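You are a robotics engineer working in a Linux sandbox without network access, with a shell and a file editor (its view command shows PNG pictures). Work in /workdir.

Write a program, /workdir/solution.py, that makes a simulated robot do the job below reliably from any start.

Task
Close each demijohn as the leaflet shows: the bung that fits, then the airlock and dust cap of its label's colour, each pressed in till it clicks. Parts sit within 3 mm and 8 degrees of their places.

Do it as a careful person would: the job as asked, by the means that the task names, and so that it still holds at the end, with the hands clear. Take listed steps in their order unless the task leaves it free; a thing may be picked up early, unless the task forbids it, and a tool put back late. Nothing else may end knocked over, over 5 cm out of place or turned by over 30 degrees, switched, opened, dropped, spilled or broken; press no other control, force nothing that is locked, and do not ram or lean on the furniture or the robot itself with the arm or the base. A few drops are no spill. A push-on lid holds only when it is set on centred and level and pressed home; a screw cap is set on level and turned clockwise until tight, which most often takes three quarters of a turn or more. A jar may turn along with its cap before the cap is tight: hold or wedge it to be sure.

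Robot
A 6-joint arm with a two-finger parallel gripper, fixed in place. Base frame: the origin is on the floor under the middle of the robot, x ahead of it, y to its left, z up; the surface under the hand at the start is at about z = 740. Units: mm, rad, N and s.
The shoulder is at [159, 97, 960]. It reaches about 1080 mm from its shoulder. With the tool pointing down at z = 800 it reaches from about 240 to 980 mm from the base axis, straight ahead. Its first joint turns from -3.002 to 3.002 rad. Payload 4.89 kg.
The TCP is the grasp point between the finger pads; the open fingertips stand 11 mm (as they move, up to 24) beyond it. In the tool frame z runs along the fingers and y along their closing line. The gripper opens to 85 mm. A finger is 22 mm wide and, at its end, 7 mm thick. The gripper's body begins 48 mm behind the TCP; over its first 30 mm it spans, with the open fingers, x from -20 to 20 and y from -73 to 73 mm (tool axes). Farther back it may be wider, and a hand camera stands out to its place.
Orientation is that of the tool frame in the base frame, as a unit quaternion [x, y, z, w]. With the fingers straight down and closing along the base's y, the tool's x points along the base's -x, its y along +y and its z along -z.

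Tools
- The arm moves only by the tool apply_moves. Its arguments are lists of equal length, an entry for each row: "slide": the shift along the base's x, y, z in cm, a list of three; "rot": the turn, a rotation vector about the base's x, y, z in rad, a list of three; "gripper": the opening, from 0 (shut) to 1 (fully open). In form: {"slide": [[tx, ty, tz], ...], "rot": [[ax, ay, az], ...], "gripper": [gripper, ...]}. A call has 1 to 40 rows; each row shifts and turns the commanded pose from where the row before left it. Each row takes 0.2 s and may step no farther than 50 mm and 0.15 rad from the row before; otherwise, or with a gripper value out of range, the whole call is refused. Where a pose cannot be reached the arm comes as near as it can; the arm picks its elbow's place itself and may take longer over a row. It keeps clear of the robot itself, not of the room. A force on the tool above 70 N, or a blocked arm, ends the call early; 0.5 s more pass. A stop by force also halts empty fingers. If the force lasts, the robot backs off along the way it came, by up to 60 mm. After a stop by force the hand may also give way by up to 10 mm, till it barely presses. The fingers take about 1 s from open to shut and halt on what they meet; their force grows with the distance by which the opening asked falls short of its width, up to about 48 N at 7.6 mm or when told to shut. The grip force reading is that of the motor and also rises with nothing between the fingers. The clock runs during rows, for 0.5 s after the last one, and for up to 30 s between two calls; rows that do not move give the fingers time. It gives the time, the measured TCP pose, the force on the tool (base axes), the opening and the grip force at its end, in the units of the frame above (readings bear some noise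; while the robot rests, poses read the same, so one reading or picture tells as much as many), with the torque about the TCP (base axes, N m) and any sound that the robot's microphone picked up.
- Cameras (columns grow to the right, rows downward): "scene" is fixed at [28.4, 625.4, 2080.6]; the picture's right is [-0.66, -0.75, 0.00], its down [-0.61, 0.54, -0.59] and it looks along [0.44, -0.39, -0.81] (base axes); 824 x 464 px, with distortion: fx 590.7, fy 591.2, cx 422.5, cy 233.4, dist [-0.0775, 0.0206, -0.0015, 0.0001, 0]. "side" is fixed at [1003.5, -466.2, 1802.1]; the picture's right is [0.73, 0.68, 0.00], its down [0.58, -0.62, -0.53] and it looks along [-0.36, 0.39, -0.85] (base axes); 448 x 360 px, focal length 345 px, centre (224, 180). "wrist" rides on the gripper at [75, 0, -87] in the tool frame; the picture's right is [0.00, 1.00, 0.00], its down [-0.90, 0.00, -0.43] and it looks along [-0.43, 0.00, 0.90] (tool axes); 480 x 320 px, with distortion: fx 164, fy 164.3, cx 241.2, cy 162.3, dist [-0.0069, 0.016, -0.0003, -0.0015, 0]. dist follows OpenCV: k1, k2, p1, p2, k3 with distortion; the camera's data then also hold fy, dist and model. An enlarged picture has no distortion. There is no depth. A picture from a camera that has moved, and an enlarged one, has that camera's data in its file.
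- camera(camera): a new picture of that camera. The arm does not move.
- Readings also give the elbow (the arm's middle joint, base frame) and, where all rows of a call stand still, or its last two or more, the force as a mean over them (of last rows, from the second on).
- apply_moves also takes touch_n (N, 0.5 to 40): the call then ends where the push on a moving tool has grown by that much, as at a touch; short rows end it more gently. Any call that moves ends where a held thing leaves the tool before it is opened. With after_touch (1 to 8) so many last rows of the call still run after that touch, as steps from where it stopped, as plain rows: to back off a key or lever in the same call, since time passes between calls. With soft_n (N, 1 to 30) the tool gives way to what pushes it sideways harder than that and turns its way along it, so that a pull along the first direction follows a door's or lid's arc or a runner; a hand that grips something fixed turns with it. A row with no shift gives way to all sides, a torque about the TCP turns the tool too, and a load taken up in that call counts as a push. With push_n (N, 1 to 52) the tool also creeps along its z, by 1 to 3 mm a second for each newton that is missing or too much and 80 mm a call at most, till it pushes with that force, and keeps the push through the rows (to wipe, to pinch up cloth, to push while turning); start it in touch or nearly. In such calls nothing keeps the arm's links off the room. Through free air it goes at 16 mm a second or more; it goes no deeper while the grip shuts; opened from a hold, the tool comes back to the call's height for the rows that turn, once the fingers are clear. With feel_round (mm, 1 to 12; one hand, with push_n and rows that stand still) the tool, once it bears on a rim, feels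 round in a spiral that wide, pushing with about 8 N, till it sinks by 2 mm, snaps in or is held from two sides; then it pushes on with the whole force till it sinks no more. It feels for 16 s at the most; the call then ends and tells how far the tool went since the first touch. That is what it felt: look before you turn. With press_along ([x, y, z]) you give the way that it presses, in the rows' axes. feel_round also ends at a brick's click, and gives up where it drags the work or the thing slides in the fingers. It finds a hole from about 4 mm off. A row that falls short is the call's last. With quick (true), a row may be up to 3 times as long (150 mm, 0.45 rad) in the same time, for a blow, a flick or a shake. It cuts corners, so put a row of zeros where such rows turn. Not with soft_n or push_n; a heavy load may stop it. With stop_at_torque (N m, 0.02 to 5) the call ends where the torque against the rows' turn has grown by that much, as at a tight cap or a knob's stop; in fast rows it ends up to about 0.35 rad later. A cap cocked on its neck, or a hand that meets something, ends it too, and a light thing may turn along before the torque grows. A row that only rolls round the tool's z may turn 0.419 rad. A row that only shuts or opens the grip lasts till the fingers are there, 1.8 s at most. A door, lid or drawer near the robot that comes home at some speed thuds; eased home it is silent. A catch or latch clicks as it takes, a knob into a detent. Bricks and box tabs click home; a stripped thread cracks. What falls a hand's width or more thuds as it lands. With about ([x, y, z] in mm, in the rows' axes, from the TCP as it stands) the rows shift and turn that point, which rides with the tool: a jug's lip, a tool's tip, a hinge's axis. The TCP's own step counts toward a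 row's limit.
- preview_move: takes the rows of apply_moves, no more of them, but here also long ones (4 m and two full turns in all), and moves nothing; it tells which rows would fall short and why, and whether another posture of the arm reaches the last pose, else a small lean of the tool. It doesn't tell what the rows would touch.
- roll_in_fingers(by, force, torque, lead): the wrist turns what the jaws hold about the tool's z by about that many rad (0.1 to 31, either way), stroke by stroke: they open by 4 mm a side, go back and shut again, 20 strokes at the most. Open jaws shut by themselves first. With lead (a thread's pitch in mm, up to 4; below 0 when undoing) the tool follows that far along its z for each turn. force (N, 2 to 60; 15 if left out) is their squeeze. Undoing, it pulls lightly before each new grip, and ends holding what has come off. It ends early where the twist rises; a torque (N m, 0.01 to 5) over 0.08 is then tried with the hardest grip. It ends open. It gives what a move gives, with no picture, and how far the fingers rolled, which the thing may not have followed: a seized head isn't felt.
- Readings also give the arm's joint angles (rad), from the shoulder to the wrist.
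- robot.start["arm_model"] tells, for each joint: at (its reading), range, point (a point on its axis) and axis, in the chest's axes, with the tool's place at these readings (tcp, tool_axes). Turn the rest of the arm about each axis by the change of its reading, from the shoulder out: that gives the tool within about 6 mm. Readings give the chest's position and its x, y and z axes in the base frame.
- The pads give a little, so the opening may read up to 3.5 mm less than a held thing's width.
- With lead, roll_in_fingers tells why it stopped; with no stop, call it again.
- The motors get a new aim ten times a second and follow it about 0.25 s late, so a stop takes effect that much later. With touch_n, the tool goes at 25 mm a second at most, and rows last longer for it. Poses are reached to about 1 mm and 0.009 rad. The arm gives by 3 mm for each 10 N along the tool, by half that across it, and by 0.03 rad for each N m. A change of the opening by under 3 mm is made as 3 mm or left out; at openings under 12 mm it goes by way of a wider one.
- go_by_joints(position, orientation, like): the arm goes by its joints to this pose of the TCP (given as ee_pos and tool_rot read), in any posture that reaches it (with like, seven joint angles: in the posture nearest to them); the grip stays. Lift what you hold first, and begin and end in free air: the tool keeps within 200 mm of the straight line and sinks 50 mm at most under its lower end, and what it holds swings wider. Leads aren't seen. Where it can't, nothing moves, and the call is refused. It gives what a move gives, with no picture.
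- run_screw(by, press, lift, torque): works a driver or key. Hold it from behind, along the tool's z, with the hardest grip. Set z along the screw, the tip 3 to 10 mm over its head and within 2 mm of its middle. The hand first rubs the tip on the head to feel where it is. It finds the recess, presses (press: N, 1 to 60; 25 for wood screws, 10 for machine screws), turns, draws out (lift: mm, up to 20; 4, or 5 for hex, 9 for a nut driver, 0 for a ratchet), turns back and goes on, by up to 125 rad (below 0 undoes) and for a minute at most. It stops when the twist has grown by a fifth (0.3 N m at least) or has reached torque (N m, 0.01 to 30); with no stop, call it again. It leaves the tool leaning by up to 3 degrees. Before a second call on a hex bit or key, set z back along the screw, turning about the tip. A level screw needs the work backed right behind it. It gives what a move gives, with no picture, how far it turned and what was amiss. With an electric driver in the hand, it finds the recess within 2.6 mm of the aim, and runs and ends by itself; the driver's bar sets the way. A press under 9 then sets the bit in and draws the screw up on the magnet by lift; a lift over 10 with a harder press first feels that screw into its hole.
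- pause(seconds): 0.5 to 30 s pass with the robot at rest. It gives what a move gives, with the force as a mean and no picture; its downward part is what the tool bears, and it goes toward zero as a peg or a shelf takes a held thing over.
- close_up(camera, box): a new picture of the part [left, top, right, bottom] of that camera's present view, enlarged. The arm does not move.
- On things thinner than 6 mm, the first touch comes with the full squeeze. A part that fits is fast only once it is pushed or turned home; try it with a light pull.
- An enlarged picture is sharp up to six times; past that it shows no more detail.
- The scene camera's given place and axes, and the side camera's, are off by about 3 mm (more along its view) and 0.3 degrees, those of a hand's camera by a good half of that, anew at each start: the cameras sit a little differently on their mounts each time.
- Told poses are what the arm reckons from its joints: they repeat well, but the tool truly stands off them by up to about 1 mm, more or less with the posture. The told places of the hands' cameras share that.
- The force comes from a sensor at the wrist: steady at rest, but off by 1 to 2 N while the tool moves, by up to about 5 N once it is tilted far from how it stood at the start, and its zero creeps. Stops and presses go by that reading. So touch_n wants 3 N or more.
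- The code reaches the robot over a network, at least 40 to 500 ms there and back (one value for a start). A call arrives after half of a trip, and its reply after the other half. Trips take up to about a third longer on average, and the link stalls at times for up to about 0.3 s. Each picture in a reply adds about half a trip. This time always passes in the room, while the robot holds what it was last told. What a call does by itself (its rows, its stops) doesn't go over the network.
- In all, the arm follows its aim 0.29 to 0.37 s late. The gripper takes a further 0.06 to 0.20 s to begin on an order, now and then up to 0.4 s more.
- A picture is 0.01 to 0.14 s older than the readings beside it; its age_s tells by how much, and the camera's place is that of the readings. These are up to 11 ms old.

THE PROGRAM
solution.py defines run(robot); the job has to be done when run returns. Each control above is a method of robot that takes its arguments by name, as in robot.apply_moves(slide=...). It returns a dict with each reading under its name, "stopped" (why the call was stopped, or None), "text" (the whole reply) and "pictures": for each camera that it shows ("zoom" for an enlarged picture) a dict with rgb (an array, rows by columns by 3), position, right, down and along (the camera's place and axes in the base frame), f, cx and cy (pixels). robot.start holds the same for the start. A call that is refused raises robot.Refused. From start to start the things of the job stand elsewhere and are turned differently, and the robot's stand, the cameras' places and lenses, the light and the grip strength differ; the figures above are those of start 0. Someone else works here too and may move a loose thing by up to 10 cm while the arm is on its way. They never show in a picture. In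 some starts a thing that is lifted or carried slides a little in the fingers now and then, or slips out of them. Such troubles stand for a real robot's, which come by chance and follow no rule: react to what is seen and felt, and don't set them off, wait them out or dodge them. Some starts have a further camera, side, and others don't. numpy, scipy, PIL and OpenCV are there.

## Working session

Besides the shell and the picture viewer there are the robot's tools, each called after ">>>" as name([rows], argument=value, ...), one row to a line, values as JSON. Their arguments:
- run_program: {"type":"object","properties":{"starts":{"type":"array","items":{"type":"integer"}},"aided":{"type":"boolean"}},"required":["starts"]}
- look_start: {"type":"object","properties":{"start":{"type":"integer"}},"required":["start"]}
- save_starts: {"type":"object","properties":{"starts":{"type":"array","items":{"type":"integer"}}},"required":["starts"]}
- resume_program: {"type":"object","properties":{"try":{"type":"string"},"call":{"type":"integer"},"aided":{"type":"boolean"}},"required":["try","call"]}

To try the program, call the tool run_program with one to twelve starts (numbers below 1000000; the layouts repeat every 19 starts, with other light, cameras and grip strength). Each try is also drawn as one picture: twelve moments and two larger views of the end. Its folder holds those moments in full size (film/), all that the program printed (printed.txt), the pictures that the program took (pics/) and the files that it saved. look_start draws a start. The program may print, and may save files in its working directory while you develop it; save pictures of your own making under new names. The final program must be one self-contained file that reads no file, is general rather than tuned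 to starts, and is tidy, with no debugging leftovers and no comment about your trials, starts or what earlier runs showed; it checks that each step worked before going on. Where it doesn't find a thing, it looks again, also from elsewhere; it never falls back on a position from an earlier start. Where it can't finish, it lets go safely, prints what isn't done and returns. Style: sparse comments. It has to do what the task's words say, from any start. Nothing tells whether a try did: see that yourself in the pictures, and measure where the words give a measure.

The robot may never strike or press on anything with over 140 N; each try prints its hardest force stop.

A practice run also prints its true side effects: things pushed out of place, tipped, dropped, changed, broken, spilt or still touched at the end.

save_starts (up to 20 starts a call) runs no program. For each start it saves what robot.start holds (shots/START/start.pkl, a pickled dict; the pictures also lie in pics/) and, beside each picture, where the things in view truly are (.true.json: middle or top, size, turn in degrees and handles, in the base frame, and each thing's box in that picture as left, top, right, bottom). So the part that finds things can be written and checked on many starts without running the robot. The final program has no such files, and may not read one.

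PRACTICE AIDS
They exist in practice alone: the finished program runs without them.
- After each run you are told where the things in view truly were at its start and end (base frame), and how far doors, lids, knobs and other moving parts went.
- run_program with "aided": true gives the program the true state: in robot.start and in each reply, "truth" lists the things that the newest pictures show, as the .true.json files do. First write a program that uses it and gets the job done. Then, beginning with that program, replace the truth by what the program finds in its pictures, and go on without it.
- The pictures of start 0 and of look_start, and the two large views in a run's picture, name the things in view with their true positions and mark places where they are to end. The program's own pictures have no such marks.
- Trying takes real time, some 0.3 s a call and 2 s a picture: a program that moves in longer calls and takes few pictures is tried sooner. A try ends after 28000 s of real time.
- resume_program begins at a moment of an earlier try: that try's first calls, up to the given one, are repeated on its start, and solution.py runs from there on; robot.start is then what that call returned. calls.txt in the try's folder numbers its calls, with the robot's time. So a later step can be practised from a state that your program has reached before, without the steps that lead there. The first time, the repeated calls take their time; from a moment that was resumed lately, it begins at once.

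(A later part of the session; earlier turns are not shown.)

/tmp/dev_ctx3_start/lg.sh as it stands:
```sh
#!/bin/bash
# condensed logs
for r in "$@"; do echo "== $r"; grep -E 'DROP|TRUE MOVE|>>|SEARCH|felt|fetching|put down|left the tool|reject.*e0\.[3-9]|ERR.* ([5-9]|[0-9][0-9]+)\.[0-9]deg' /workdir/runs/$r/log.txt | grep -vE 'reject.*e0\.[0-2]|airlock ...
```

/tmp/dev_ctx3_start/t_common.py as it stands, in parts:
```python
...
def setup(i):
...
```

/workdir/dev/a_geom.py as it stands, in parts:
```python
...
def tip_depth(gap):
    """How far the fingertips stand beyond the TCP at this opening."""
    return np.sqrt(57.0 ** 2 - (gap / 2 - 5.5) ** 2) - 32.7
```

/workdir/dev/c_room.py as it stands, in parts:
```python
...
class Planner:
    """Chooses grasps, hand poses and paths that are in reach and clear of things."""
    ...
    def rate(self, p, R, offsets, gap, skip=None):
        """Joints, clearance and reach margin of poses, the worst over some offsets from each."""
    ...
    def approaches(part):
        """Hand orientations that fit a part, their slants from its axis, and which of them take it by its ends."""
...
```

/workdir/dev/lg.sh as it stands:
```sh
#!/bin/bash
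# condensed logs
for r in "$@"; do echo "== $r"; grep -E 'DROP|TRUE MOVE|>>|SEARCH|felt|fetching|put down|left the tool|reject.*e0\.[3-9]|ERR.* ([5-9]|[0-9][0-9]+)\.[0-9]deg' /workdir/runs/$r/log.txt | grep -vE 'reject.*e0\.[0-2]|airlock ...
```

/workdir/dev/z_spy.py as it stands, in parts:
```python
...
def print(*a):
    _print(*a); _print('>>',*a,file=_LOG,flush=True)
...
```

View /workdir/runs/023_start204/film.png

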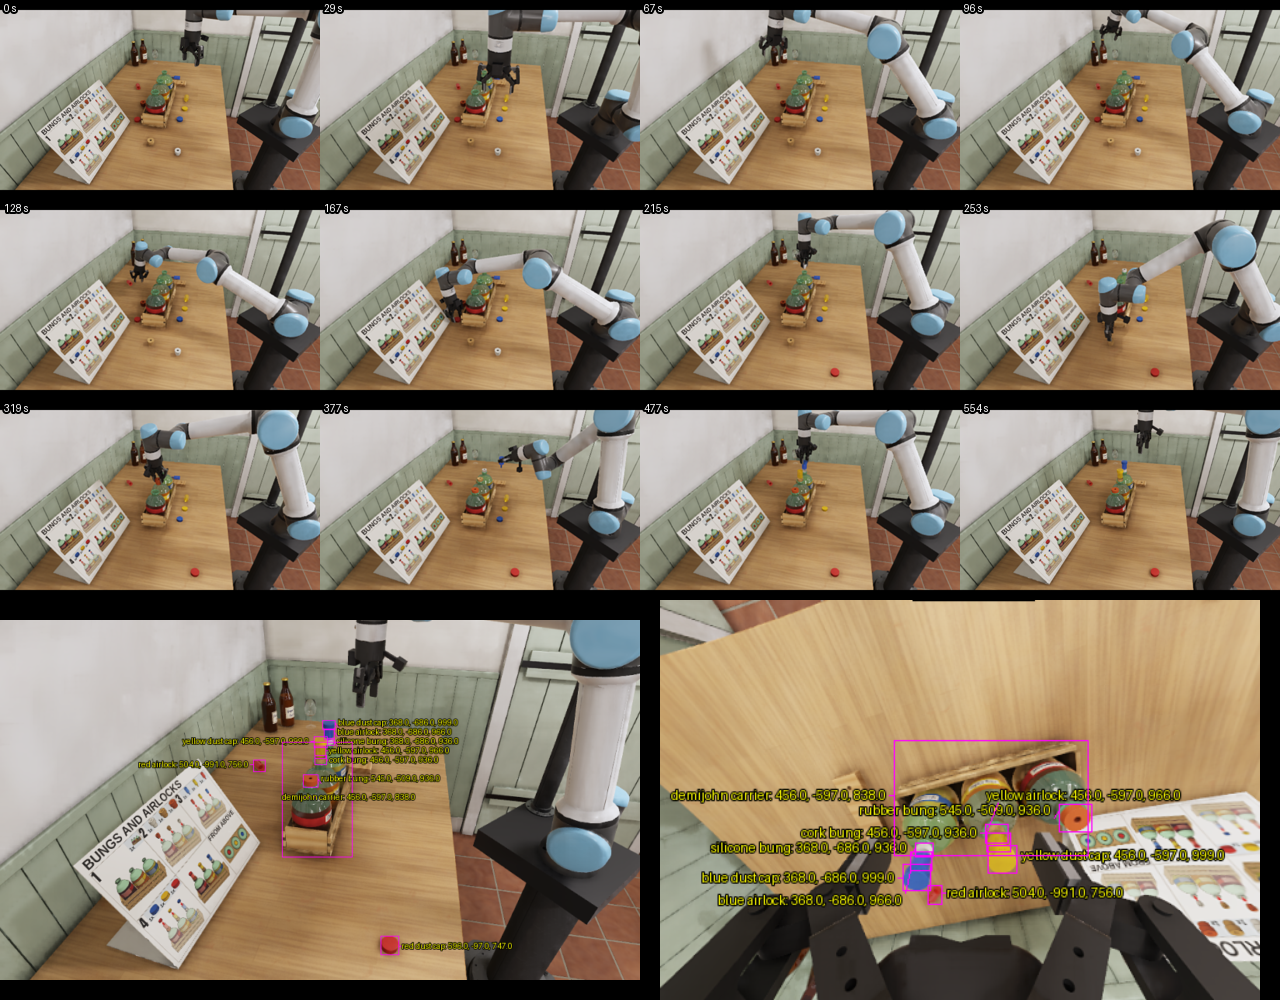

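```bash
cd /workdir/dev; cat > t_far.py <<'EOF'
from t_common import *
s,K,room,parts,o,u,v=setup(14); P=Planner(K,room)
print(K.base,K.upper,K.fore,K.offsets,K.wrist,K.hand,K.limits)
part=[p for p in parts if p.name=='red airlock'][0]
part.centre=np.array([504,-992,756.]); part.axis=np.array([0,1.,0])
R,slant,be=P.approaches(part)
grip=part.centre+15*part.axis
p=grip+(8-tip_depth(32))*R[:,:,2]
off=-np.array([0,25,55])[None,:,None]*R[:,None,:,2]
q,clear,margin=P.rate(p,R,off,46,part)
print(len(R),'in reach',(margin>0).sum(),'best clear',np.sort(clear[margin>0])[-10:])
for i in np.argsort(-np.where(margin>0,clear,-99))[:6]: print(np.degrees(slant[i]),R[i][:,2],R[i][2,1],clear[i],margin[i],q[i])
EOF
python3 t_far.py; cat t_links.py | head -30
```

```text
[ 60.   -0.1 960.1] 424.9864527978606 392.00731806831004 [np.float64(138.01416), np.float64(6.979440000000001), np.float64(133.99232)] 99.99821999999999 242.00984999999997 [[-2.91  2.91]
 [-1.6   1.89]
 [ 0.18  2.8 ]
 [-1.09  4.7 ]
 [ 0.4   2.52]
 [-2.99  2.99]]
436 in reach 2 best clear [-90.1 -90.1]
50.0 [ 0.38 -0.64 -0.66] -0.4999999999999998 -90.10186532592968 0.06475980500720965 [-1.32  1.59  0.24  2.65  1.36 -2.6 ]
50.0 [ 0.38 -0.64 -0.66] 0.4999999999999998 -90.10186532592968 0.06475980500720965 [-1.32  1.59  0.24  2.65  1.36  0.54]
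90.0 [ 0.5  -0.   -0.87] 0.0 -1.0 -0.18 [-1.39  1.56  0.    1.67  1.06 -1.36]
90.0 [ 0.5  -0.   -0.87] -0.0 -1.0 -0.18 [-1.39  1.56  0.    1.67  1.06  1.78]
90.0 [ 0.41 -0.   -0.91] 0.0 -1.0 -0.18 [-1.37  1.55  0.    1.64  1.16 -1.35]
90.0 [ 0.41 -0.   -0.91] -0.0 -1.0 -0.18 [-1.37  1.55  0.    1.64  1.16  1.79]
from t_common import *
import glob,re
res=[]
for r in sorted(glob.glob('/workdir/runs/0[12]*/texts.txt')):
    run=r.split('/')[-2]
    if run<'012': continue
    st=int(run.split('start')[1]); s,K,room,parts,o,u,v=setup(st%19); snaps=0
    K=Kinematics(pickle.load(open(f'../shots/{st}/start.pkl','rb'))) if os.path.exists(f'../shots/{st}') else K
    for l in open(r):
        snaps+='snap' in l
        m=re.search(r'joint angles: \[([^]]*)\]',l); g=re.search(r'finger_gap: ([0-9.]+)',l)
        if not m: continue
        q=np.delete(np.array(eval(m.group(1))),2); room.least_stack=[0,15,65,70][min(snaps//3,3)]
        p,R,links=K.forward(q)
        d=[room.distance(np.linspace(a,b,20),loose=False).min() for a,b in ((links[0][0],links[0][1]),(links[0][1]+60*heading(q[0]+np.pi/2),links[1][1]),(links[1][1],links[2][1]),(links[2][1],p-130*R[:,2]))]
        res.append((run,l.split()[0],'leant' in l,*d))
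for k in range(4):
    print(['forearm','wrist1','wrist2','flange'][k],[(a[0],a[1],a[2],round(a[3+k])) for a in sorted(res,key=lambda a:a[3+k])[:9]])
```

```bash
cd /workdir; sed -n '108,114p' runs/023_start200/texts.txt | cut -c1-420; echo; sed -n '166,172p' runs/023_start201/texts.txt | cut -c1-420; W=150 dev/lg.sh 023_start203 023_start206 023_start209 023_start201; for r in runs/023_*; do grep -h "mouth off" $r/log.txt; done | sed 's/.*off \[//; s/\]//' | python3 -c "
import sys,numpy as np
a=np.array([[float(x) for x in l.split()] for l in sys.stdin]); print(len(a),np.abs(a).max(0),a.std(0))"; grep -c felt runs/023_*/log.txt
```

```text
108 close_up {'camera': 'wrist', 'box': [180, 120, 303, 203]}  
109 apply_moves {} (3, array([ -3.4,  -0.8, -13.4]), np.float64(53.5)) time: 289.6 | ee_pos: [786.1, -375.6, 815.2] | tool_rot: [0.34, 0.937, 0.028, -0.082] | force: [0.6, 0.6, 0.6] | mean force: [0.65, 0.43, 0.53] | ft_torque: [-0.13, 0.06, 0.04] | finger_gap: 53.6 | finger_force: 0.1 | joint angles: [-0.644, 1.056, 0.0, 0.768, 1.651, 1.566, 0.052]
110 apply_moves {'touch_n': 6} (11, array([ -5.8,   4.6, -40.9]), np.float64(53.5)) time: 292.7 | ee_pos: [780.7, -371.1, 774.5] | tool_rot: [0.34, 0.937, 0.028, -0.082] | force: [0.5, 0.4, 0.6] | mean force: [0.61, 0.24, 0.46] | ft_torque: [-0.08, 0.05, 0.05] | finger_gap: 53.6 | finger_force: 0.0 | joint angles: [-0.642, 1.073, 0.0, 0.843, 1.744, 1.566, 0.052]
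111 apply_moves {} (3, array([0., 0., 0.]), np.float64(33.5)) time: 294.7 | ee_pos: [780.6, -371.2, 774.4] | tool_rot: [0.339, 0.937, 0.032, -0.081] | force: [0.3, 0.6, 0.7] | mean force: [0.33, 0.63, 0.68] | ft_torque: [-0.11, 0.04, 0.04] | finger_gap: 33.2 | finger_force: 0.2 | joint angles: [-0.646, 1.073, 0.0, 0.843, 1.742, 1.557, 0.049]
112 apply_moves {} (3, array([0., 0., 0.]), np.float64(53.5)) time: 297.0 | ee_pos: [780.7, -371.2, 774.4] | tool_rot: [0.339, 0.937, 0.032, -0.081] | force: [0.3, 0.7, 1.0] | mean force: [0.3, 0.64, 0.78] | ft_torque: [-0.12, 0.04, 0.03] | finger_gap: 53.6 | finger_force: 0.1 | joint angles: [-0.646, 1.073, 0.0, 0.843, 1.742, 1.557, 0.049]
113 apply_moves {} (5, array([ 6.9, -6. , 54. ]), np.float64(53.5)) time: 298.9 | ee_pos: [787.1, -377.0, 828.2] | tool_rot: [0.339, 0.937, 0.032, -0.081] | force: [0.8, 0.1, -0.1] | mean force: [0.68, 0.26, 0.2] | ft_torque: [-0.02, 0.12, 0.0] | finger_gap: 53.2 | finger_force: 0.0 | joint angles: [-0.646, 1.051, 0.0, 0.744, 1.62, 1.559, 0.049]
114 apply_moves {} (26, array([3. , 5.2, 0.2]), np.float64(53.5)) time: 305.4 | ee_pos: [789.6, -372.6, 828.5] | tool_rot: [0.992, -0.09, -0.087, -0.007] | force: [0.3, 0.4, 0.3] | mean force: [0.37, 0.32, 0.68] | ft_torque: [-0.08, 0.04, 0.0] | finger_gap: 53.2 | finger_force: 0.0 | joint angles: [-0.614, 1.049, 0.0, 0.752, 1.644, 1.646, 2.714]

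166 close_up {'camera': 'wrist', 'box': [158, 92, 325, 203]}  
167 apply_moves {} (3, array([ -1.8,  -6. , -11.5]), np.float64(46.0)) time: 388.8 | ee_pos: [394.3, -313.7, 803.7] | tool_rot: [-0.592, 0.763, -0.159, -0.205] | force: [-0.1, 1.1, 0.2] | mean force: [0.16, 0.97, 0.36] | ft_torque: [-0.14, -0.01, 0.02] | finger_gap: 45.9 | finger_force: 0.1 | joint angles: [-0.824, 0.396, 0.0, 2.402, 3.103, 2.007, -2.213]
168 apply_moves {'touch_n': 6} (11, array([ -5.6, -20.4, -35.9]), np.float64(46.0)) time: 391.7 | ee_pos: [389.1, -334.4, 768.1] | tool_rot: [-0.592, 0.763, -0.159, -0.205] | force: [0.1, 1.4, 0.7] | mean force: [0.11, 1.12, 0.58] | ft_torque: [-0.15, 0.0, 0.01] | finger_gap: 45.9 | finger_force: 0.0 | joint angles: [-0.867, 0.527, 0.0, 2.386, 3.238, 1.991, -2.26]
169 apply_moves {} (3, array([0., 0., 0.]), 0.0) time: 393.8 | ee_pos: [389.1, -334.4, 768.2] | tool_rot: [-0.592, 0.763, -0.159, -0.205] | force: [0.2, 1.1, 0.8] | mean force: [0.08, 1.22, 0.63] | ft_torque: [-0.1, 0.0, 0.01] | finger_gap: 0.0 | finger_force: 50.5 | joint angles: [-0.867, 0.527, 0.0, 2.386, 3.238, 1.991, -2.26]
170 apply_moves {} (3, array([0., 0., 0.]), np.float64(46.0)) time: 395.8 | ee_pos: [389.1, -334.4, 768.2] | tool_rot: [-0.592, 0.763, -0.159, -0.205] | force: [0.2, 1.1, 0.7] | mean force: [0.06, 1.23, 0.61] | ft_torque: [-0.1, 0.01, 0.01] | finger_gap: 46.5 | finger_force: 0.0 | joint angles: [-0.867, 0.527, 0.0, 2.386, 3.238, 1.991, -2.26]
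171 apply_moves {} (5, array([ 6.4, 26.9, 47.3]), np.float64(46.0)) time: 397.5 | ee_pos: [395.0, -307.3, 815.2] | tool_rot: [-0.592, 0.763, -0.159, -0.205] | force: [0.4, 0.6, 0.5] | mean force: [0.16, 0.81, 0.4] | ft_torque: [-0.04, 0.05, -0.05] | finger_gap: 46.5 | finger_force: 0.0 | joint angles: [-0.812, 0.353, 0.0, 2.407, 3.06, 2.011, -2.199]
172 apply_moves {} (15, array([ -8.1, -33.7,   5.6]), np.float64(46.0)) time: 401.4 | ee_pos: [386.9, -340.5, 821.4] | tool_rot: [-0.611, 0.792, 0.0, -0.001] | force: [0.0, -0.4, 0.3] | mean force: [0.05, -0.16, 0.29] | ft_torque: [0.06, 0.01, -0.03] | finger_gap: 46.5 | finger_force: 0.0 | joint angles: [-1.093, 0.26, 0.0, 2.211, 2.471, 1.573, -2.407]
== 023_start203
[51 p25 t168.8] put down silicone bung
[66 p28 t214.5] put down silicone bung
[70 p29 t230.8] HEARD None STOP stopped in row 3: the held thing left the tool; the commanded pose is now the measured one gap 23.1 at [573.5, -96.7, 
>> silicone bung: the move was stopped (stopped in row 3: the held thing left the tool; the commanded pose is now the measured one)
[71 p29 t232.4] SEARCH silicone bung [573.5 -96.6 800.7]
[87 p34 t280.7] put down silicone bung
[103 p37 t329.4] put down silicone bung
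[119 p40 t377.9] put down silicone bung
[140 p45 t441.1] felt 9.7 [-0.7 -3.   7.8] [ 1.  -1.9 -9.7]
>> all three demijohns are closed
>> calls 349 pics 70 cpu 113
== 023_start206
[16 p9 t49.2] reject cork bung e0.30 f0.94 s0.97 x0.23 [759.  176.1 755.9] [ 0.8 -0.5  0. ] 
[102 p31 t259.8] HEARD None STOP stopped in row 6: the held thing left the tool; the commanded pose is now the measured one gap 28.5 at [828.7, -30.1,
>> cork bung: the move was stopped (stopped in row 6: the held thing left the tool; the commanded pose is now the measured one)
[103 p31 t261.2] SEARCH cork bung [828.6 -30.2 929. ]
[123 p37 t312.3] felt 6.8 [-2.8 -1.6  6.4] [-0.  -1.6 -6.8]
[134 p39 t332.6] felt 6.7 [-0.2  0.4  6.8] [ 1.9 -0.9 -6.7]
[142 p41 t349.4] felt 6.0 [-1.6 -3.2  7. ] [ 1.1 -2.2 -6. ]
[150 p43 t367.7] felt 8.7 [-1.6 -0.3  7.5] [ 2.8 -1.7 -8.7]
>> all three demijohns are closed
>> calls 304 pics 62 cpu 95
== 023_start209
[11 p5 t34.6] reject rubber bung e0.38 f0.12 s0.01 x0.22 [727.9 217.4 755.2] [0. 0. 1.] 
[18 p11 t66.6] reject rubber bung e0.36 f0.94 s0.36 x0.27 [950.1 768.8 759.3] [ 1.  -0.   0.3] 
[22 p15 t66.6] reject silicone bung e0.33 f0.34 s0.08 x0.29 [982.9 783.3 754.7] [1.  0.  0.3] 
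[23 p16 t66.6] reject silicone bung e0.36 f0.12 s0.04 x0.30 [983.1 832.5 754.5] [1.  0.  0.3] 
[79 p34 t246.4] HEARD None STOP stopped in row 3: the held thing left the tool; the commanded pose is now the measured one gap 37.2 at [573.8, 13.2, 7
[87 p36 t269.0] felt 9.5 [-0.8  1.4  6.9] [-1.  -0.4 -9.5]
[136 p40 t389.1] HEARD None STOP stopped in row 16: the held thing left the tool; the commanded pose is now the measured one gap 0.0 at [549.8, -203.7
>> blue airlock: the move was stopped (stopped in row 16: the held thing left the tool; the commanded pose is now the measured one)
[137 p40 t390.8] SEARCH blue airlock [ 549.9 -203.8  875.2]
>> all three demijohns are closed
>> calls 281 pics 61 cpu 111
== 023_start201
[20 p12 t63.3] reject cork bung e0.33 f0.65 s0.40 x0.33 [1114.  -650.9  758.3] [-0.1 -1.   0. ] 
[85 p29 t210.8] felt 9.7 [0.2 0.  6.9] [-1.1  0.6 -9.7]
>> yellow airlock: the fingers did not get hold of it
[256 p50 t587.7] HEARD None STOP stopped in row 11: the held thing left the tool; the commanded pose is now the measured one gap 30.7 at [588.9, -305.
>> yellow dust cap: the move was stopped (stopped in row 11: the held thing left the tool; the commanded pose is now the measured one)
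[257 p50 t589.0] SEARCH yellow dust cap [ 588.7 -306.   845.3]
[268 p53 t614.3] put down yellow dust cap
>> all three demijohns are closed
>> calls 303 pics 59 cpu 89
109 [1.6 1.8 3. ] [0.51758408 0.37936861 0.8024466 ]
runs/023_start200/log.txt:1
runs/023_start201/log.txt:1
runs/023_start202/log.txt:2
runs/023_start203/log.txt:1
runs/023_start204/log.txt:0
runs/023_start205/log.txt:2
runs/023_start206/log.txt:4
runs/023_start207/log.txt:2
runs/023_start208/log.txt:0
runs/023_start209/log.txt:1
runs/023_start210/log.txt:1
runs/023_start211/log.txt:1
```

```bash
cd /workdir; awk '/^\[4[0-9] /,/^\[150 /' runs/023_start203/log.txt | cut -c1-210; echo; awk '/^\[100 |^\[101 |^\[102 /,/^\[160 /' runs/023_start206/log.txt | cut -c1-210 | head -50
```

```text
[43 p23 t139.5] reject silicone bung e0.04 f0.00 s0.00 x0.03 [ 739.3 -381.1  755. ] [0. 0. 1.] 
[43 p23 t139.5] reject silicone bung e0.05 f0.34 s0.01 x0.03 [ 767.8 -385.2  753.8] [0.8 0.5 0.3] 
[43 p23 t139.5] accept silicone bung e0.44 f0.74 s0.00 x0.17 [ 789.4 -378.1  754.3] [-0.6 -0.8  0. ] 
[45 p24 t148.7] reject silicone bung e0.16 f0.83 s0.05 x0.13 [ 786.8 -378.6  753.9] [-0.4 -0.9  0.3] 
[45 p24 t148.7] accept silicone bung e0.51 f0.87 s0.00 x0.25 [ 788.4 -383.2  753.9] [-0.8  0.6  0. ] 
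[47 p25 t158.7] accept silicone bung e0.53 f0.78 s0.00 x0.11 [ 787.6 -383.1  753.8] [-0.8  0.6  0. ] 
[51 p25 t168.8] picked silicone bung straight False hold [-7.8 -0.  12.1] [1.  0.  0.1] gap 26.4 11.1
[51 p25 t168.8] put down silicone bung
[53 p26 t174.4] hold silicone bung ['e0.45 f0.50 s0.00 x0.07', 'e0.47 f0.52 s0.00 x0.07'] moved [-0.2  0.4  0.6] turned 0.0 gap 26.4 10.7 
[60 p27 t195.3] accept silicone bung e0.41 f0.77 s0.00 x0.19 [ 588.  -107.9  754.6] [-1.   0.2  0. ] 
[64 p27 t205.5] picked silicone bung straight True hold [ 7.3 -0.  20.4] [-0.9  0.  -0.5] gap 26.0 12.8
[66 p28 t214.5] hold silicone bung ['e0.32 f0.00 s0.18 x0.09', 'e0.39 f0.42 s0.06 x0.17', 'e0.34 f0.58 s0.06 x0.12', 'e0.18 f0.35 s0.07 x0.04', 'e0.13 f0.44 s0.08 x0.08', 'e0.13 f0.42 s0.11 x0.11'] moved [-13.5
[66 p28 t214.5] put down silicone bung
[69 p29 t227.7] hold silicone bung ['e0.27 f0.20 s0.32 x0.07', 'e0.40 f0.57 s0.00 x0.11', 'e0.34 f0.53 s0.00 x0.15', 'e0.15 f0.51 s0.00 x0.03', 'e0.12 f0.50 s0.00 x0.03', 'e0.22 f0.50 s0.00 x0.13'] moved [11.3 
[70 p29 t230.8] HEARD None STOP stopped in row 3: the held thing left the tool; the commanded pose is now the measured one gap 23.1 at [573.5, -96.7, 800.8] F [0.4, -0.2, 1.1]
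>> silicone bung: the move was stopped (stopped in row 3: the held thing left the tool; the commanded pose is now the measured one)
[71 p29 t232.4] SEARCH silicone bung [573.5 -96.6 800.7]
[75 p31 t239.2] accept silicone bung e0.50 f0.73 s0.00 x0.19 [500.6 -38.1 754.3] [-0.8 -0.5  0. ] 
[79 p32 t256.4] accept silicone bung e0.51 f0.82 s0.00 x0.22 [501.8 -37.4 754.5] [-0.8 -0.5  0. ] 
[83 p32 t266.3] picked silicone bung straight True hold [ 8.2 -0.  17.8] [-0.9  0.  -0.3] gap 26.0 12.9
[85 p33 t274.9] hold silicone bung ['e0.30 f0.04 s0.90 x0.11', 'e0.40 f0.01 s0.93 x0.14', 'e0.41 f0.04 s0.91 x0.15', 'e0.39 f0.01 s0.92 x0.13', 'e0.29 f0.07 s0.92 x0.14', 'e0.14 f0.09 s0.86 x0.10'] moved [ 0.5 
[87 p34 t280.7] hold silicone bung ['e0.39 f0.04 s0.41 x0.26', 'e0.33 f0.15 s0.22 x0.32', 'e0.18 f0.16 s0.20 x0.10', 'e0.09 f0.51 s0.07 x0.09', 'e0.06 f0.14 s0.23 x0.05', 'e0.11 f0.37 s0.16 x0.11'] moved [0. 0.
[87 p34 t280.7] put down silicone bung
[90 p35 t293.9] hold silicone bung ['e0.30 f0.33 s0.00 x0.16', 'e0.38 f0.42 s0.00 x0.22', 'e0.27 f0.40 s0.01 x0.13', 'e0.38 f0.40 s0.00 x0.22', 'e0.13 f0.40 s0.00 x0.07', 'e0.15 f0.33 s0.01 x0.12'] moved [-1.9 
[96 p36 t307.3] accept silicone bung e0.44 f0.88 s0.00 x0.19 [ 588.2 -107.6  754.3] [-0.7  0.7  0. ] 
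[100 p36 t317.7] picked silicone bung straight True hold [ 6.4 -0.  20.8] [-0.9  0.  -0.5] gap 26.0 12.5
[103 p37 t329.4] hold silicone bung ['e0.35 f0.03 s0.20 x0.08', 'e0.30 f0.02 s0.19 x0.11', 'e0.37 f0.45 s0.08 x0.10', 'e0.19 f0.40 s0.02 x0.02', 'e0.16 f0.43 s0.07 x0.08', 'e0.11 f0.41 s0.06 x0.10'] moved [-12.
[103 p37 t329.4] put down silicone bung
[106 p38 t342.5] hold silicone bung ['e0.27 f0.20 s0.34 x0.09', 'e0.35 f0.20 s0.25 x0.15', 'e0.35 f0.49 s0.00 x0.15', 'e0.39 f0.46 s0.00 x0.09', 'e0.13 f0.44 s0.00 x0.03', 'e0.24 f0.54 s0.00 x0.12'] moved [12.1
[112 p39 t356.1] accept silicone bung e0.52 f0.91 s0.00 x0.25 [ 587.  -105.3  754.5] [-0.8  0.7  0. ] 
[116 p39 t366.2] picked silicone bung straight True hold [ 7.5  0.  20.5] [-0.9  0.  -0.5] gap 26.0 13.9
[119 p40 t377.9] hold silicone bung ['e0.31 f0.01 s0.26 x0.12', 'e0.33 f0.01 s0.17 x0.16', 'e0.31 f0.52 s0.03 x0.09', 'e0.37 f0.45 s0.04 x0.18', 'e0.09 f0.47 s0.02 x0.07', 'e0.12 f0.38 s0.10 x0.11'] moved [-13.
[119 p40 t377.9] put down silicone bung
[121 p41 t388.6] hold silicone bung ['e0.35 f0.28 s0.38 x0.18', 'e0.34 f0.27 s0.39 x0.20', 'e0.32 f0.72 s0.05 x0.16', 'e0.31 f0.67 s0.00 x0.06', 'e0.12 f0.63 s0.01 x0.06', 'e0.22 f0.73 s0.01 x0.13'] moved [10.8
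[127 p42 t403.5] accept silicone bung e0.44 f0.74 s0.00 x0.17 [ 591.8 -109.9  754. ] [-1.   0.2  0. ] 
[129 p43 t407.2] accept silicone bung e0.46 f0.75 s0.00 x0.21 [ 592.  -110.1  753.9] [-1.   0.2  0. ] 
[133 p43 t417.6] picked silicone bung straight True hold [ 6.7 -0.  21. ] [-0.9 -0.  -0.5] gap 26.0 12.9
[135 p44 t426.7] hold silicone bung ['e0.39 f0.01 s0.23 x0.06', 'e0.34 f0.01 s0.23 x0.14', 'e0.22 f0.39 s0.05 x0.17', 'e0.15 f0.43 s0.08 x0.04', 'e0.11 f0.45 s0.06 x0.07', 'e0.08 f0.40 s0.06 x0.10'] moved [0. 0
[136 p45 t426.7] mouth off [-0.  -0.1 -0.4]
[136 p45 t426.7] mouth e0.40 f0.51 s0.22 x0.13 
[139 p45 t435.5] depth silicone bung 3.6 [-0.2 -0.8  1.7]
[140 p45 t441.1] HEARD None STOP stopped in row 3: it sank and bears again, or is held from two sides; the commanded pose is now the measured one gap 28.8 at [434.7, -602.1, 956.7] F [-0.8, -0.4, 2.5]
[140 p45 t441.1] felt 9.7 [-0.7 -3.   7.8] [ 1.  -1.9 -9.7]
[146 p45 t458.9] touch top [-0.5 -1.2  1.1] [-0.6  1.5  6.4]
[150 p45 t465.5] HEARD snap STOP None gap 12.8 at [438.0, -615.7, 975.1] F [-1.7, 5.1, 25.4]

[101 p31 t257.4] picked cork bung straight True hold [ 1.4 -0.  19.4] [-0.2 -0.  -1. ] gap 33.6 33.8
[102 p31 t259.8] HEARD None STOP stopped in row 6: the held thing left the tool; the commanded pose is now the measured one gap 28.5 at [828.7, -30.1, 929.2] F [-0.5, -0.3, 0.5]
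>> cork bung: the move was stopped (stopped in row 6: the held thing left the tool; the commanded pose is now the measured one)
[103 p31 t261.2] SEARCH cork bung [828.6 -30.2 929. ]
[107 p33 t266.3] reject cork bung e0.27 f1.00 s0.83 x0.23 [760.1 163.4 756.6] [-1.  -0.   0.3] 
[108 p34 t266.3] accept cork bung e0.41 f1.00 s1.00 x0.12 [927.6  32.7 756.8] [1.  0.2 0. ] 
[111 p35 t282.8] accept cork bung e0.42 f1.00 s1.00 x0.10 [926.8  33.5 756.5] [1.  0.2 0. ] 
[115 p35 t291.8] picked cork bung straight True hold [ 7.4 -0.  10.2] [-1.  -0.  -0.1] gap 34.5 43.1
[117 p36 t300.5] hold cork bung ['e0.36 f0.51 s0.27 x0.10', 'e0.43 f0.48 s0.23 x0.07', 'e0.25 f0.43 s0.24 x0.16', 'e0.43 f0.54 s0.21 x0.07', 'e0.22 f0.46 s0.29 x0.10', 'e0.18 f0.37 s0.24 x0.09'] moved [-1.3 -0.
[118 p37 t300.5] mouth off [ 1.5  0.5 -2.9]
[118 p37 t300.5] mouth e0.27 f0.87 s0.38 x0.20 
[122 p37 t309.1] depth cork bung -0.5 [-2.7 -0.5  0.3]
[123 p37 t312.3] HEARD None STOP stopped in row 3: it sank and bears again, or is held from two sides; the commanded pose is now the measured one gap 33.6 at [687.6, 4.5, 948.2] F [-2.7, -0.3, 1.5]
[123 p37 t312.3] felt 6.8 [-2.8 -1.6  6.4] [-0.  -1.6 -6.8]
[126 p38 t317.5] hold cork bung ['e0.39 f0.48 s0.18 x0.09', 'e0.41 f0.47 s0.23 x0.06', 'e0.23 f0.42 s0.21 x0.13', 'e0.41 f0.44 s0.20 x0.06', 'e0.22 f0.44 s0.31 x0.10', 'e0.17 f0.42 s0.22 x0.10'] moved [-0.1  0.
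[127 p39 t317.5] mouth off [ 0.1 -1.3 -2.9]
[127 p39 t317.5] mouth e0.23 f0.90 s0.32 x0.13 
[133 p39 t329.0] depth cork bung -0.9 [-1.7  0.7 -0.3]
[134 p39 t332.6] HEARD None STOP stopped in row 3: it sank and bears again, or is held from two sides; the commanded pose is now the measured one gap 33.3 at [687.7, 3.4, 948.3] F [-1.4, 0.2, 1.7]
[134 p39 t332.6] felt 6.7 [-0.2  0.4  6.8] [ 1.9 -0.9 -6.7]
[137 p40 t337.8] hold cork bung ['e0.40 f0.53 s0.21 x0.08', 'e0.41 f0.58 s0.18 x0.07'] moved [-0.4  0.2 -0.1] turned 0.0 gap 33.3 33.3 
[138 p41 t337.8] mouth off [ 1.5  0.6 -3. ]
[138 p41 t337.8] mouth e0.25 f0.86 s0.35 x0.17 
[141 p41 t344.2] depth cork bung -0.5 [-2.8  0.  -0.7]
[142 p41 t349.4] HEARD None STOP stopped in row 3: it sank and bears again, or is held from two sides; the commanded pose is now the measured one gap 33.3 at [688.3, 3.9, 948.5] F [-2.2, -0.3, 1.7]
[142 p41 t349.4] felt 6.0 [-1.6 -3.2  7. ] [ 1.1 -2.2 -6. ]
[145 p42 t354.6] hold cork bung ['e0.30 f0.54 s0.21 x0.06', 'e0.39 f0.54 s0.24 x0.08', 'e0.21 f0.49 s0.24 x0.12', 'e0.39 f0.52 s0.25 x0.08', 'e0.18 f0.43 s0.26 x0.11', 'e0.17 f0.53 s0.18 x0.10'] moved [ 0.5 -0.
[146 p43 t354.6] mouth off [-0.4 -0.1 -0.6]
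[146 p43 t354.6] mouth e0.24 f0.87 s0.31 x0.12 
[149 p43 t362.0] depth cork bung 0.6 [-2.6 -0.2 -0.1]
[150 p43 t367.7] HEARD None STOP stopped in row 3: it sank and bears again, or is held from two sides; the commanded pose is now the measured one gap 32.4 at [690.0, 2.6, 948.4] F [-1.9, -0.3, 0.8]
[150 p43 t367.7] felt 8.7 [-1.6 -0.3  7.5] [ 2.8 -1.7 -8.7]
[156 p43 t384.6] touch top [0.2 0.3 1.2] [-0.3 -0.3  2.7]
[162 p43 t393.2] HEARD snap STOP None gap 12.9 at [695.5, 0.5, 975.5] F [-7.6, 1.8, 42.2]
[162 p43 t393.2] pressed [695.5   0.5 975.5] [-7.5  1.6 41.5] True
[162 p43 t393.2] top at [ 0.   0.3 -0. ]
[167 p44 t405.3] accept red airlock e0.41 f0.86 s0.00 x0.12 [ 517.2 -166.7  755.5] [ 0.3 -0.9  0. ] 
[171 p44 t414.3] picked red airlock straight True hold [14.3 -0.  16.2] [-1.   0.  -0.3] gap 31.5 56.2
[174 p45 t425.6] hold red airlock ['e0.42 f0.88 s0.01 x0.08', 'e0.45 f0.89 s0.00 x0.10'] moved [-1.   0.2  1.1] turned 0.0 gap 31.5 56.2 
[175 p46 t425.6] mouth off [ 1.2 -0.3  0.3]
[175 p46 t425.6] mouth e0.56 f0.96 s0.00 x0.16 
[178 p46 t434.3] depth red airlock 19.2 [-2.5  0.1 10.2]
[181 p46 t438.6] HEARD snap STOP None gap 31.5 at [683.2, 124.7, 983.1] F [-3.9, -2.3, 34.7]
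[181 p46 t438.6] pressed [683.2 124.7 983.1] [-0.8 -1.5 31.2] True
[186 p47 t453.9] accept blue airlock e0.59 f0.89 s0.00 x0.20 [ 628.3 -381.9  755.5] [ 0.8 -0.6  0. ] 
[190 p47 t463.1] picked blue airlock straight True hold [12.3  0.  21.2] [-0.9  0.  -0.5] gap 32.1 56.5
[193 p48 t474.4] hold blue airlock ['e0.42 f1.00 s0.01 x0.15', 'e0.44 f0.96 s0.00 x0.15'] moved [-1.1  0.1  0.3] turned 0.0 gap 32.1 56.7 
[194 p49 t474.4] mouth off [ 0.3 -0.4  0.3]
[194 p49 t474.4] mouth e0.54 f0.98 s0.63 x0.11 
[197 p49 t482.9] depth blue airlock 19.2 [-1.9  0.1 10.2]
```

```bash
cd /workdir; grep -A12 "^\[7[5-9] " runs/023_start209/log.txt | cut -c1-230 | head -24; sed -n '76,84p' runs/023_start209/texts.txt | cut -c1-400; grep -h -B1 felt runs/023_*/log.txt | cut -c1-120 | grep -v '^--'
```

```text
[76 p34 t237.9] accept rubber bung e0.63 f0.98 s0.01 x0.13 [574.8  12.6 755.1] [0. 0. 1.] 
[79 p34 t246.4] HEARD None STOP stopped in row 3: the held thing left the tool; the commanded pose is now the measured one gap 37.2 at [573.8, 13.2, 772.4] F [-0.4, -0.9, 0.7]
[80 p34 t248.3] picked rubber bung straight True hold [ 0.6 -0.  17.8] [-0.1  0.  -1. ] gap 35.2 13.8
[82 p35 t254.1] hold rubber bung ['e0.46 f1.00 s0.02 x0.05', 'e0.47 f1.00 s0.00 x0.05'] moved [ 0.2 -0.1 -0.3] turned 0.0 gap 35.2 14.4 
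[83 p36 t254.1] mouth off [-0.1  0.   0.4]
[83 p36 t254.1] mouth e0.42 f0.75 s0.00 x0.17 
[86 p36 t262.5] depth rubber bung 3.8 [0.3 0.4 0.1]
[87 p36 t269.0] HEARD None STOP stopped in row 3: it sank and bears again, or is held from two sides; the commanded pose is now the measured one gap 38.0 at [691.7, 74.4, 958.7] F [1.3, 1.0, 0.6]
[87 p36 t269.0] felt 9.5 [-0.8  1.4  6.9] [-1.  -0.4 -9.5]
[93 p36 t284.1] touch top [0.3 0.6 0.9] [ 0.2 -0.4  1.6]
[100 p36 t295.9] HEARD snap STOP None gap 13.6 at [694.4, 75.2, 974.3] F [-7.0, 0.2, 48.9]
[100 p36 t295.9] pressed [694.4  75.2 974.3] [-7.3  0.3 48.8] True
[100 p36 t295.9] top at [ 0.2  0.7 -0.3]
[105 p37 t310.7] accept cork bung e0.51 f0.97 s0.99 x0.06 [805.1  85.1 754.9] [0. 0. 1.] 
76 close_up {'camera': 'wrist', 'box': [181, 120, 305, 203]}  
77 apply_moves {} (3, array([  1.1,  -1.3, -11.9]), np.float64(53.5)) time: 240.5 | ee_pos: [570.1, 13.2, 815.5] | tool_rot: [0.088, 0.995, -0.003, 0.046] | force: [0.8, -1.1, 1.0] | mean force: [0.33, -0.82, 0.61] | ft_torque: [0.16, 0.14, 0.03] | finger_gap: 53.2 | finger_force: 0.1 | joint angles: [-0.244, 0.328, 0.0, 2.178, 2.599, 1.562, -0.066]
78 apply_moves {'touch_n': 6} (11, array([  3.8,  -0.4, -42. ]), np.float64(53.5)) time: 244.0 | ee_pos: [573.9, 13.2, 772.9] | tool_rot: [0.088, 0.995, -0.003, 0.046] | force: [-0.9, -1.4, 0.5] | mean force: [-0.48, -1.03, 0.28] | ft_torque: [0.2, -0.08, 0.04] | finger_gap: 53.2 | finger_force: 0.0 | joint angles: [-0.243, 0.436, 0.0, 2.187, 2.716, 1.562, -0.065]
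79 apply_moves {} (3, array([0., 0., 0.]), np.float64(33.5)) time: 246.4 | ee_pos: [573.8, 13.2, 772.4] | tool_rot: [0.088, 0.995, 0.0, 0.044] | force: [-0.4, -0.9, 0.7] | mean force: [-0.69, -1.25, 0.63] | ft_torque: [0.14, -0.04, 0.03] | finger_gap: 37.2 | finger_force: 6.6 | joint angles: [-0.244, 0.436, 0.0, 2.185, 2.709, 1.557, -0.068] | stopped in row 3: the held thing left the tool; the com
80 apply_moves {} (4, array([-3.4,  0.6, 39.8]), np.float64(33.5)) time: 248.3 | ee_pos: [570.0, 13.4, 811.9] | tool_rot: [0.088, 0.995, 0.0, 0.044] | force: [0.1, -0.7, -0.4] | mean force: [-0.06, -0.52, -0.04] | ft_torque: [0.11, 0.02, 0.0] | finger_gap: 35.2 | finger_force: 13.8 | joint angles: [-0.246, 0.337, 0.0, 2.176, 2.599, 1.557, -0.068]
81 apply_moves {} (22, array([162.5,  54.3, 182.2]), np.float64(33.5)) time: 254.1 | ee_pos: [733.1, 68.4, 994.6] | tool_rot: [0.088, 0.995, -0.004, 0.048] | force: [-0.4, 0.1, 0.3] | mean force: [-0.02, -0.06, 0.36] | ft_torque: [-0.02, -0.03, -0.01] | finger_gap: 35.2 | finger_force: 14.4 | joint angles: [-0.094, 0.408, 0.0, 1.484, 1.988, 1.58, 0.082]
82 close_up {'camera': 'wrist', 'box': [175, 147, 311, 237]}  
83 close_up {'camera': 'wrist', 'box': [184, 84, 299, 160]}  
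84 apply_moves {} (5, array([-39.9,   6.3,  -4.4]), np.float64(33.5)) time: 258.1 | ee_pos: [692.7, 74.8, 989.8] | tool_rot: [0.088, 0.995, -0.004, 0.048] | force: [0.2, -1.1, -0.1] | mean force: [0.02, -0.61, -0.19] | ft_torque: [0.21, 0.05, 0.03] | finger_gap: 35.2 | finger_force: 14.1 | joint angles: [-0.091, 0.325, 0.0, 1.616, 2.035, 1.58, 0.086]
[67 p26 t200.1] HEARD None STOP stopped in row 3: it sank and bears again, or is held from two sides; the commanded pose
[67 p26 t200.1] felt 10.4 [-1.1  0.9  7.2] [ -0.8   0.8 -10.4]
[85 p29 t210.8] HEARD None STOP stopped in row 3: it sank and bears again, or is held from two sides; the commanded pose
[85 p29 t210.8] felt 9.7 [0.2 0.  6.9] [-1.1  0.6 -9.7]
[57 p26 t160.5] HEARD None STOP stopped in row 3: it sank and bears again, or is held from two sides; the commanded pose
[57 p26 t160.5] felt 9.6 [-1.1 -0.2  7.4] [-0.5  0.1 -9.6]
[86 p29 t224.2] HEARD None STOP stopped in row 3: it sank and bears again, or is held from two sides; the commanded pose
[86 p29 t224.2] felt 11.0 [-2.7  0.8  8. ] [ -0.5  -0.  -11. ]
[140 p45 t441.1] HEARD None STOP stopped in row 3: it sank and bears again, or is held from two sides; the commanded pos
[140 p45 t441.1] felt 9.7 [-0.7 -3.   7.8] [ 1.  -1.9 -9.7]
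[69 p30 t189.4] HEARD None STOP stopped in row 3: it sank and bears again, or is held from two sides; the commanded pose
[69 p30 t189.4] felt 12.5 [-1.   1.2  7.2] [  0.5   0.3 -12.5]
[122 p36 t290.6] HEARD None STOP stopped in row 3: it sank and bears again, or is held from two sides; the commanded pos
[122 p36 t290.6] felt 10.0 [-1.5  1.6  7.9] [ -0.3   0.3 -10. ]
[123 p37 t312.3] HEARD None STOP stopped in row 3: it sank and bears again, or is held from two sides; the commanded pos
[123 p37 t312.3] felt 6.8 [-2.8 -1.6  6.4] [-0.  -1.6 -6.8]
[134 p39 t332.6] HEARD None STOP stopped in row 3: it sank and bears again, or is held from two sides; the commanded pos
[134 p39 t332.6] felt 6.7 [-0.2  0.4  6.8] [ 1.9 -0.9 -6.7]
[142 p41 t349.4] HEARD None STOP stopped in row 3: it sank and bears again, or is held from two sides; the commanded pos
[142 p41 t349.4] felt 6.0 [-1.6 -3.2  7. ] [ 1.1 -2.2 -6. ]
[150 p43 t367.7] HEARD None STOP stopped in row 3: it sank and bears again, or is held from two sides; the commanded pos
[150 p43 t367.7] felt 8.7 [-1.6 -0.3  7.5] [ 2.8 -1.7 -8.7]
[121 p41 t326.7] HEARD None STOP stopped in row 3: it sank and bears again, or is held from two sides; the commanded pos
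[121 p41 t326.7] felt 10.1 [0.3 0.3 7.2] [ -0.9   0.3 -10.1]
[218 p53 t558.9] HEARD None STOP stopped in row 3: it sank and bears again, or is held from two sides; the commanded pos
[218 p53 t558.9] felt 17.8 [ 0.5 -1.7  6.5] [  2.8  -0.2 -17.8]
[87 p36 t269.0] HEARD None STOP stopped in row 3: it sank and bears again, or is held from two sides; the commanded pose
[87 p36 t269.0] felt 9.5 [-0.8  1.4  6.9] [-1.  -0.4 -9.5]
[109 p31 t284.4] HEARD None STOP stopped in row 3: it sank and bears again, or is held from two sides; the commanded pos
[109 p31 t284.4] felt 10.9 [ 0.1 -0.   7.3] [ -0.4  -0.1 -10.9]
[104 p30 t242.7] HEARD None STOP stopped in row 3: it sank and bears again, or is held from two sides; the commanded pos
[104 p30 t242.7] felt 10.0 [-1.4 -0.2  8. ] [ -0.3   0.3 -10. ]
```

```bash
cd /workdir; cat dev/show.py; python3 dev/show.py 023_start203 26,28,29,33,34,35,37,40,44 3 420
```

```text
import sys,pickle,cv2,numpy as np
run=sys.argv[1]; sel=sys.argv[2]; cols=int(sys.argv[3]) if len(sys.argv)>3 else 4; w=int(sys.argv[4]) if len(sys.argv)>4 else 360
M=pickle.load(open(f'/workdir/runs/{run}/meta.pkl','rb'))
if sel=='list':
    print(' '.join(f"{i}:{m['call']}:{m['tag'][0]}" for i,m in enumerate(M))); sys.exit()
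idx=[]
for s in sel.split(','):
    if '-' in s: a,b=s.split('-'); idx+=range(int(a),int(b)+1)
    elif s.isdigit(): idx.append(int(s))
    else: idx+=[i for i,m in enumerate(M) if m['tag'][0]==s]
ims=[]
for i in idx:
    if i>=len(M): continue
    im=cv2.imdecode(M[i]['pic']['rgb'],1)[:,:,::-1]; im=cv2.resize(im,(w,w*2//3),interpolation=cv2.INTER_AREA)
    cv2.putText(im,f"{i}:{M[i]['call']} {M[i]['tag'][0]}",(4,14),0,0.45,(255,0,255),1); ims.append(im)
while len(ims)%cols: ims.append(ims[0]*0)
cv2.imwrite('/workdir/my/m.png',np.vstack([np.hstack(ims[i:i+cols]) for i in range(0,len(ims),cols)]))
```

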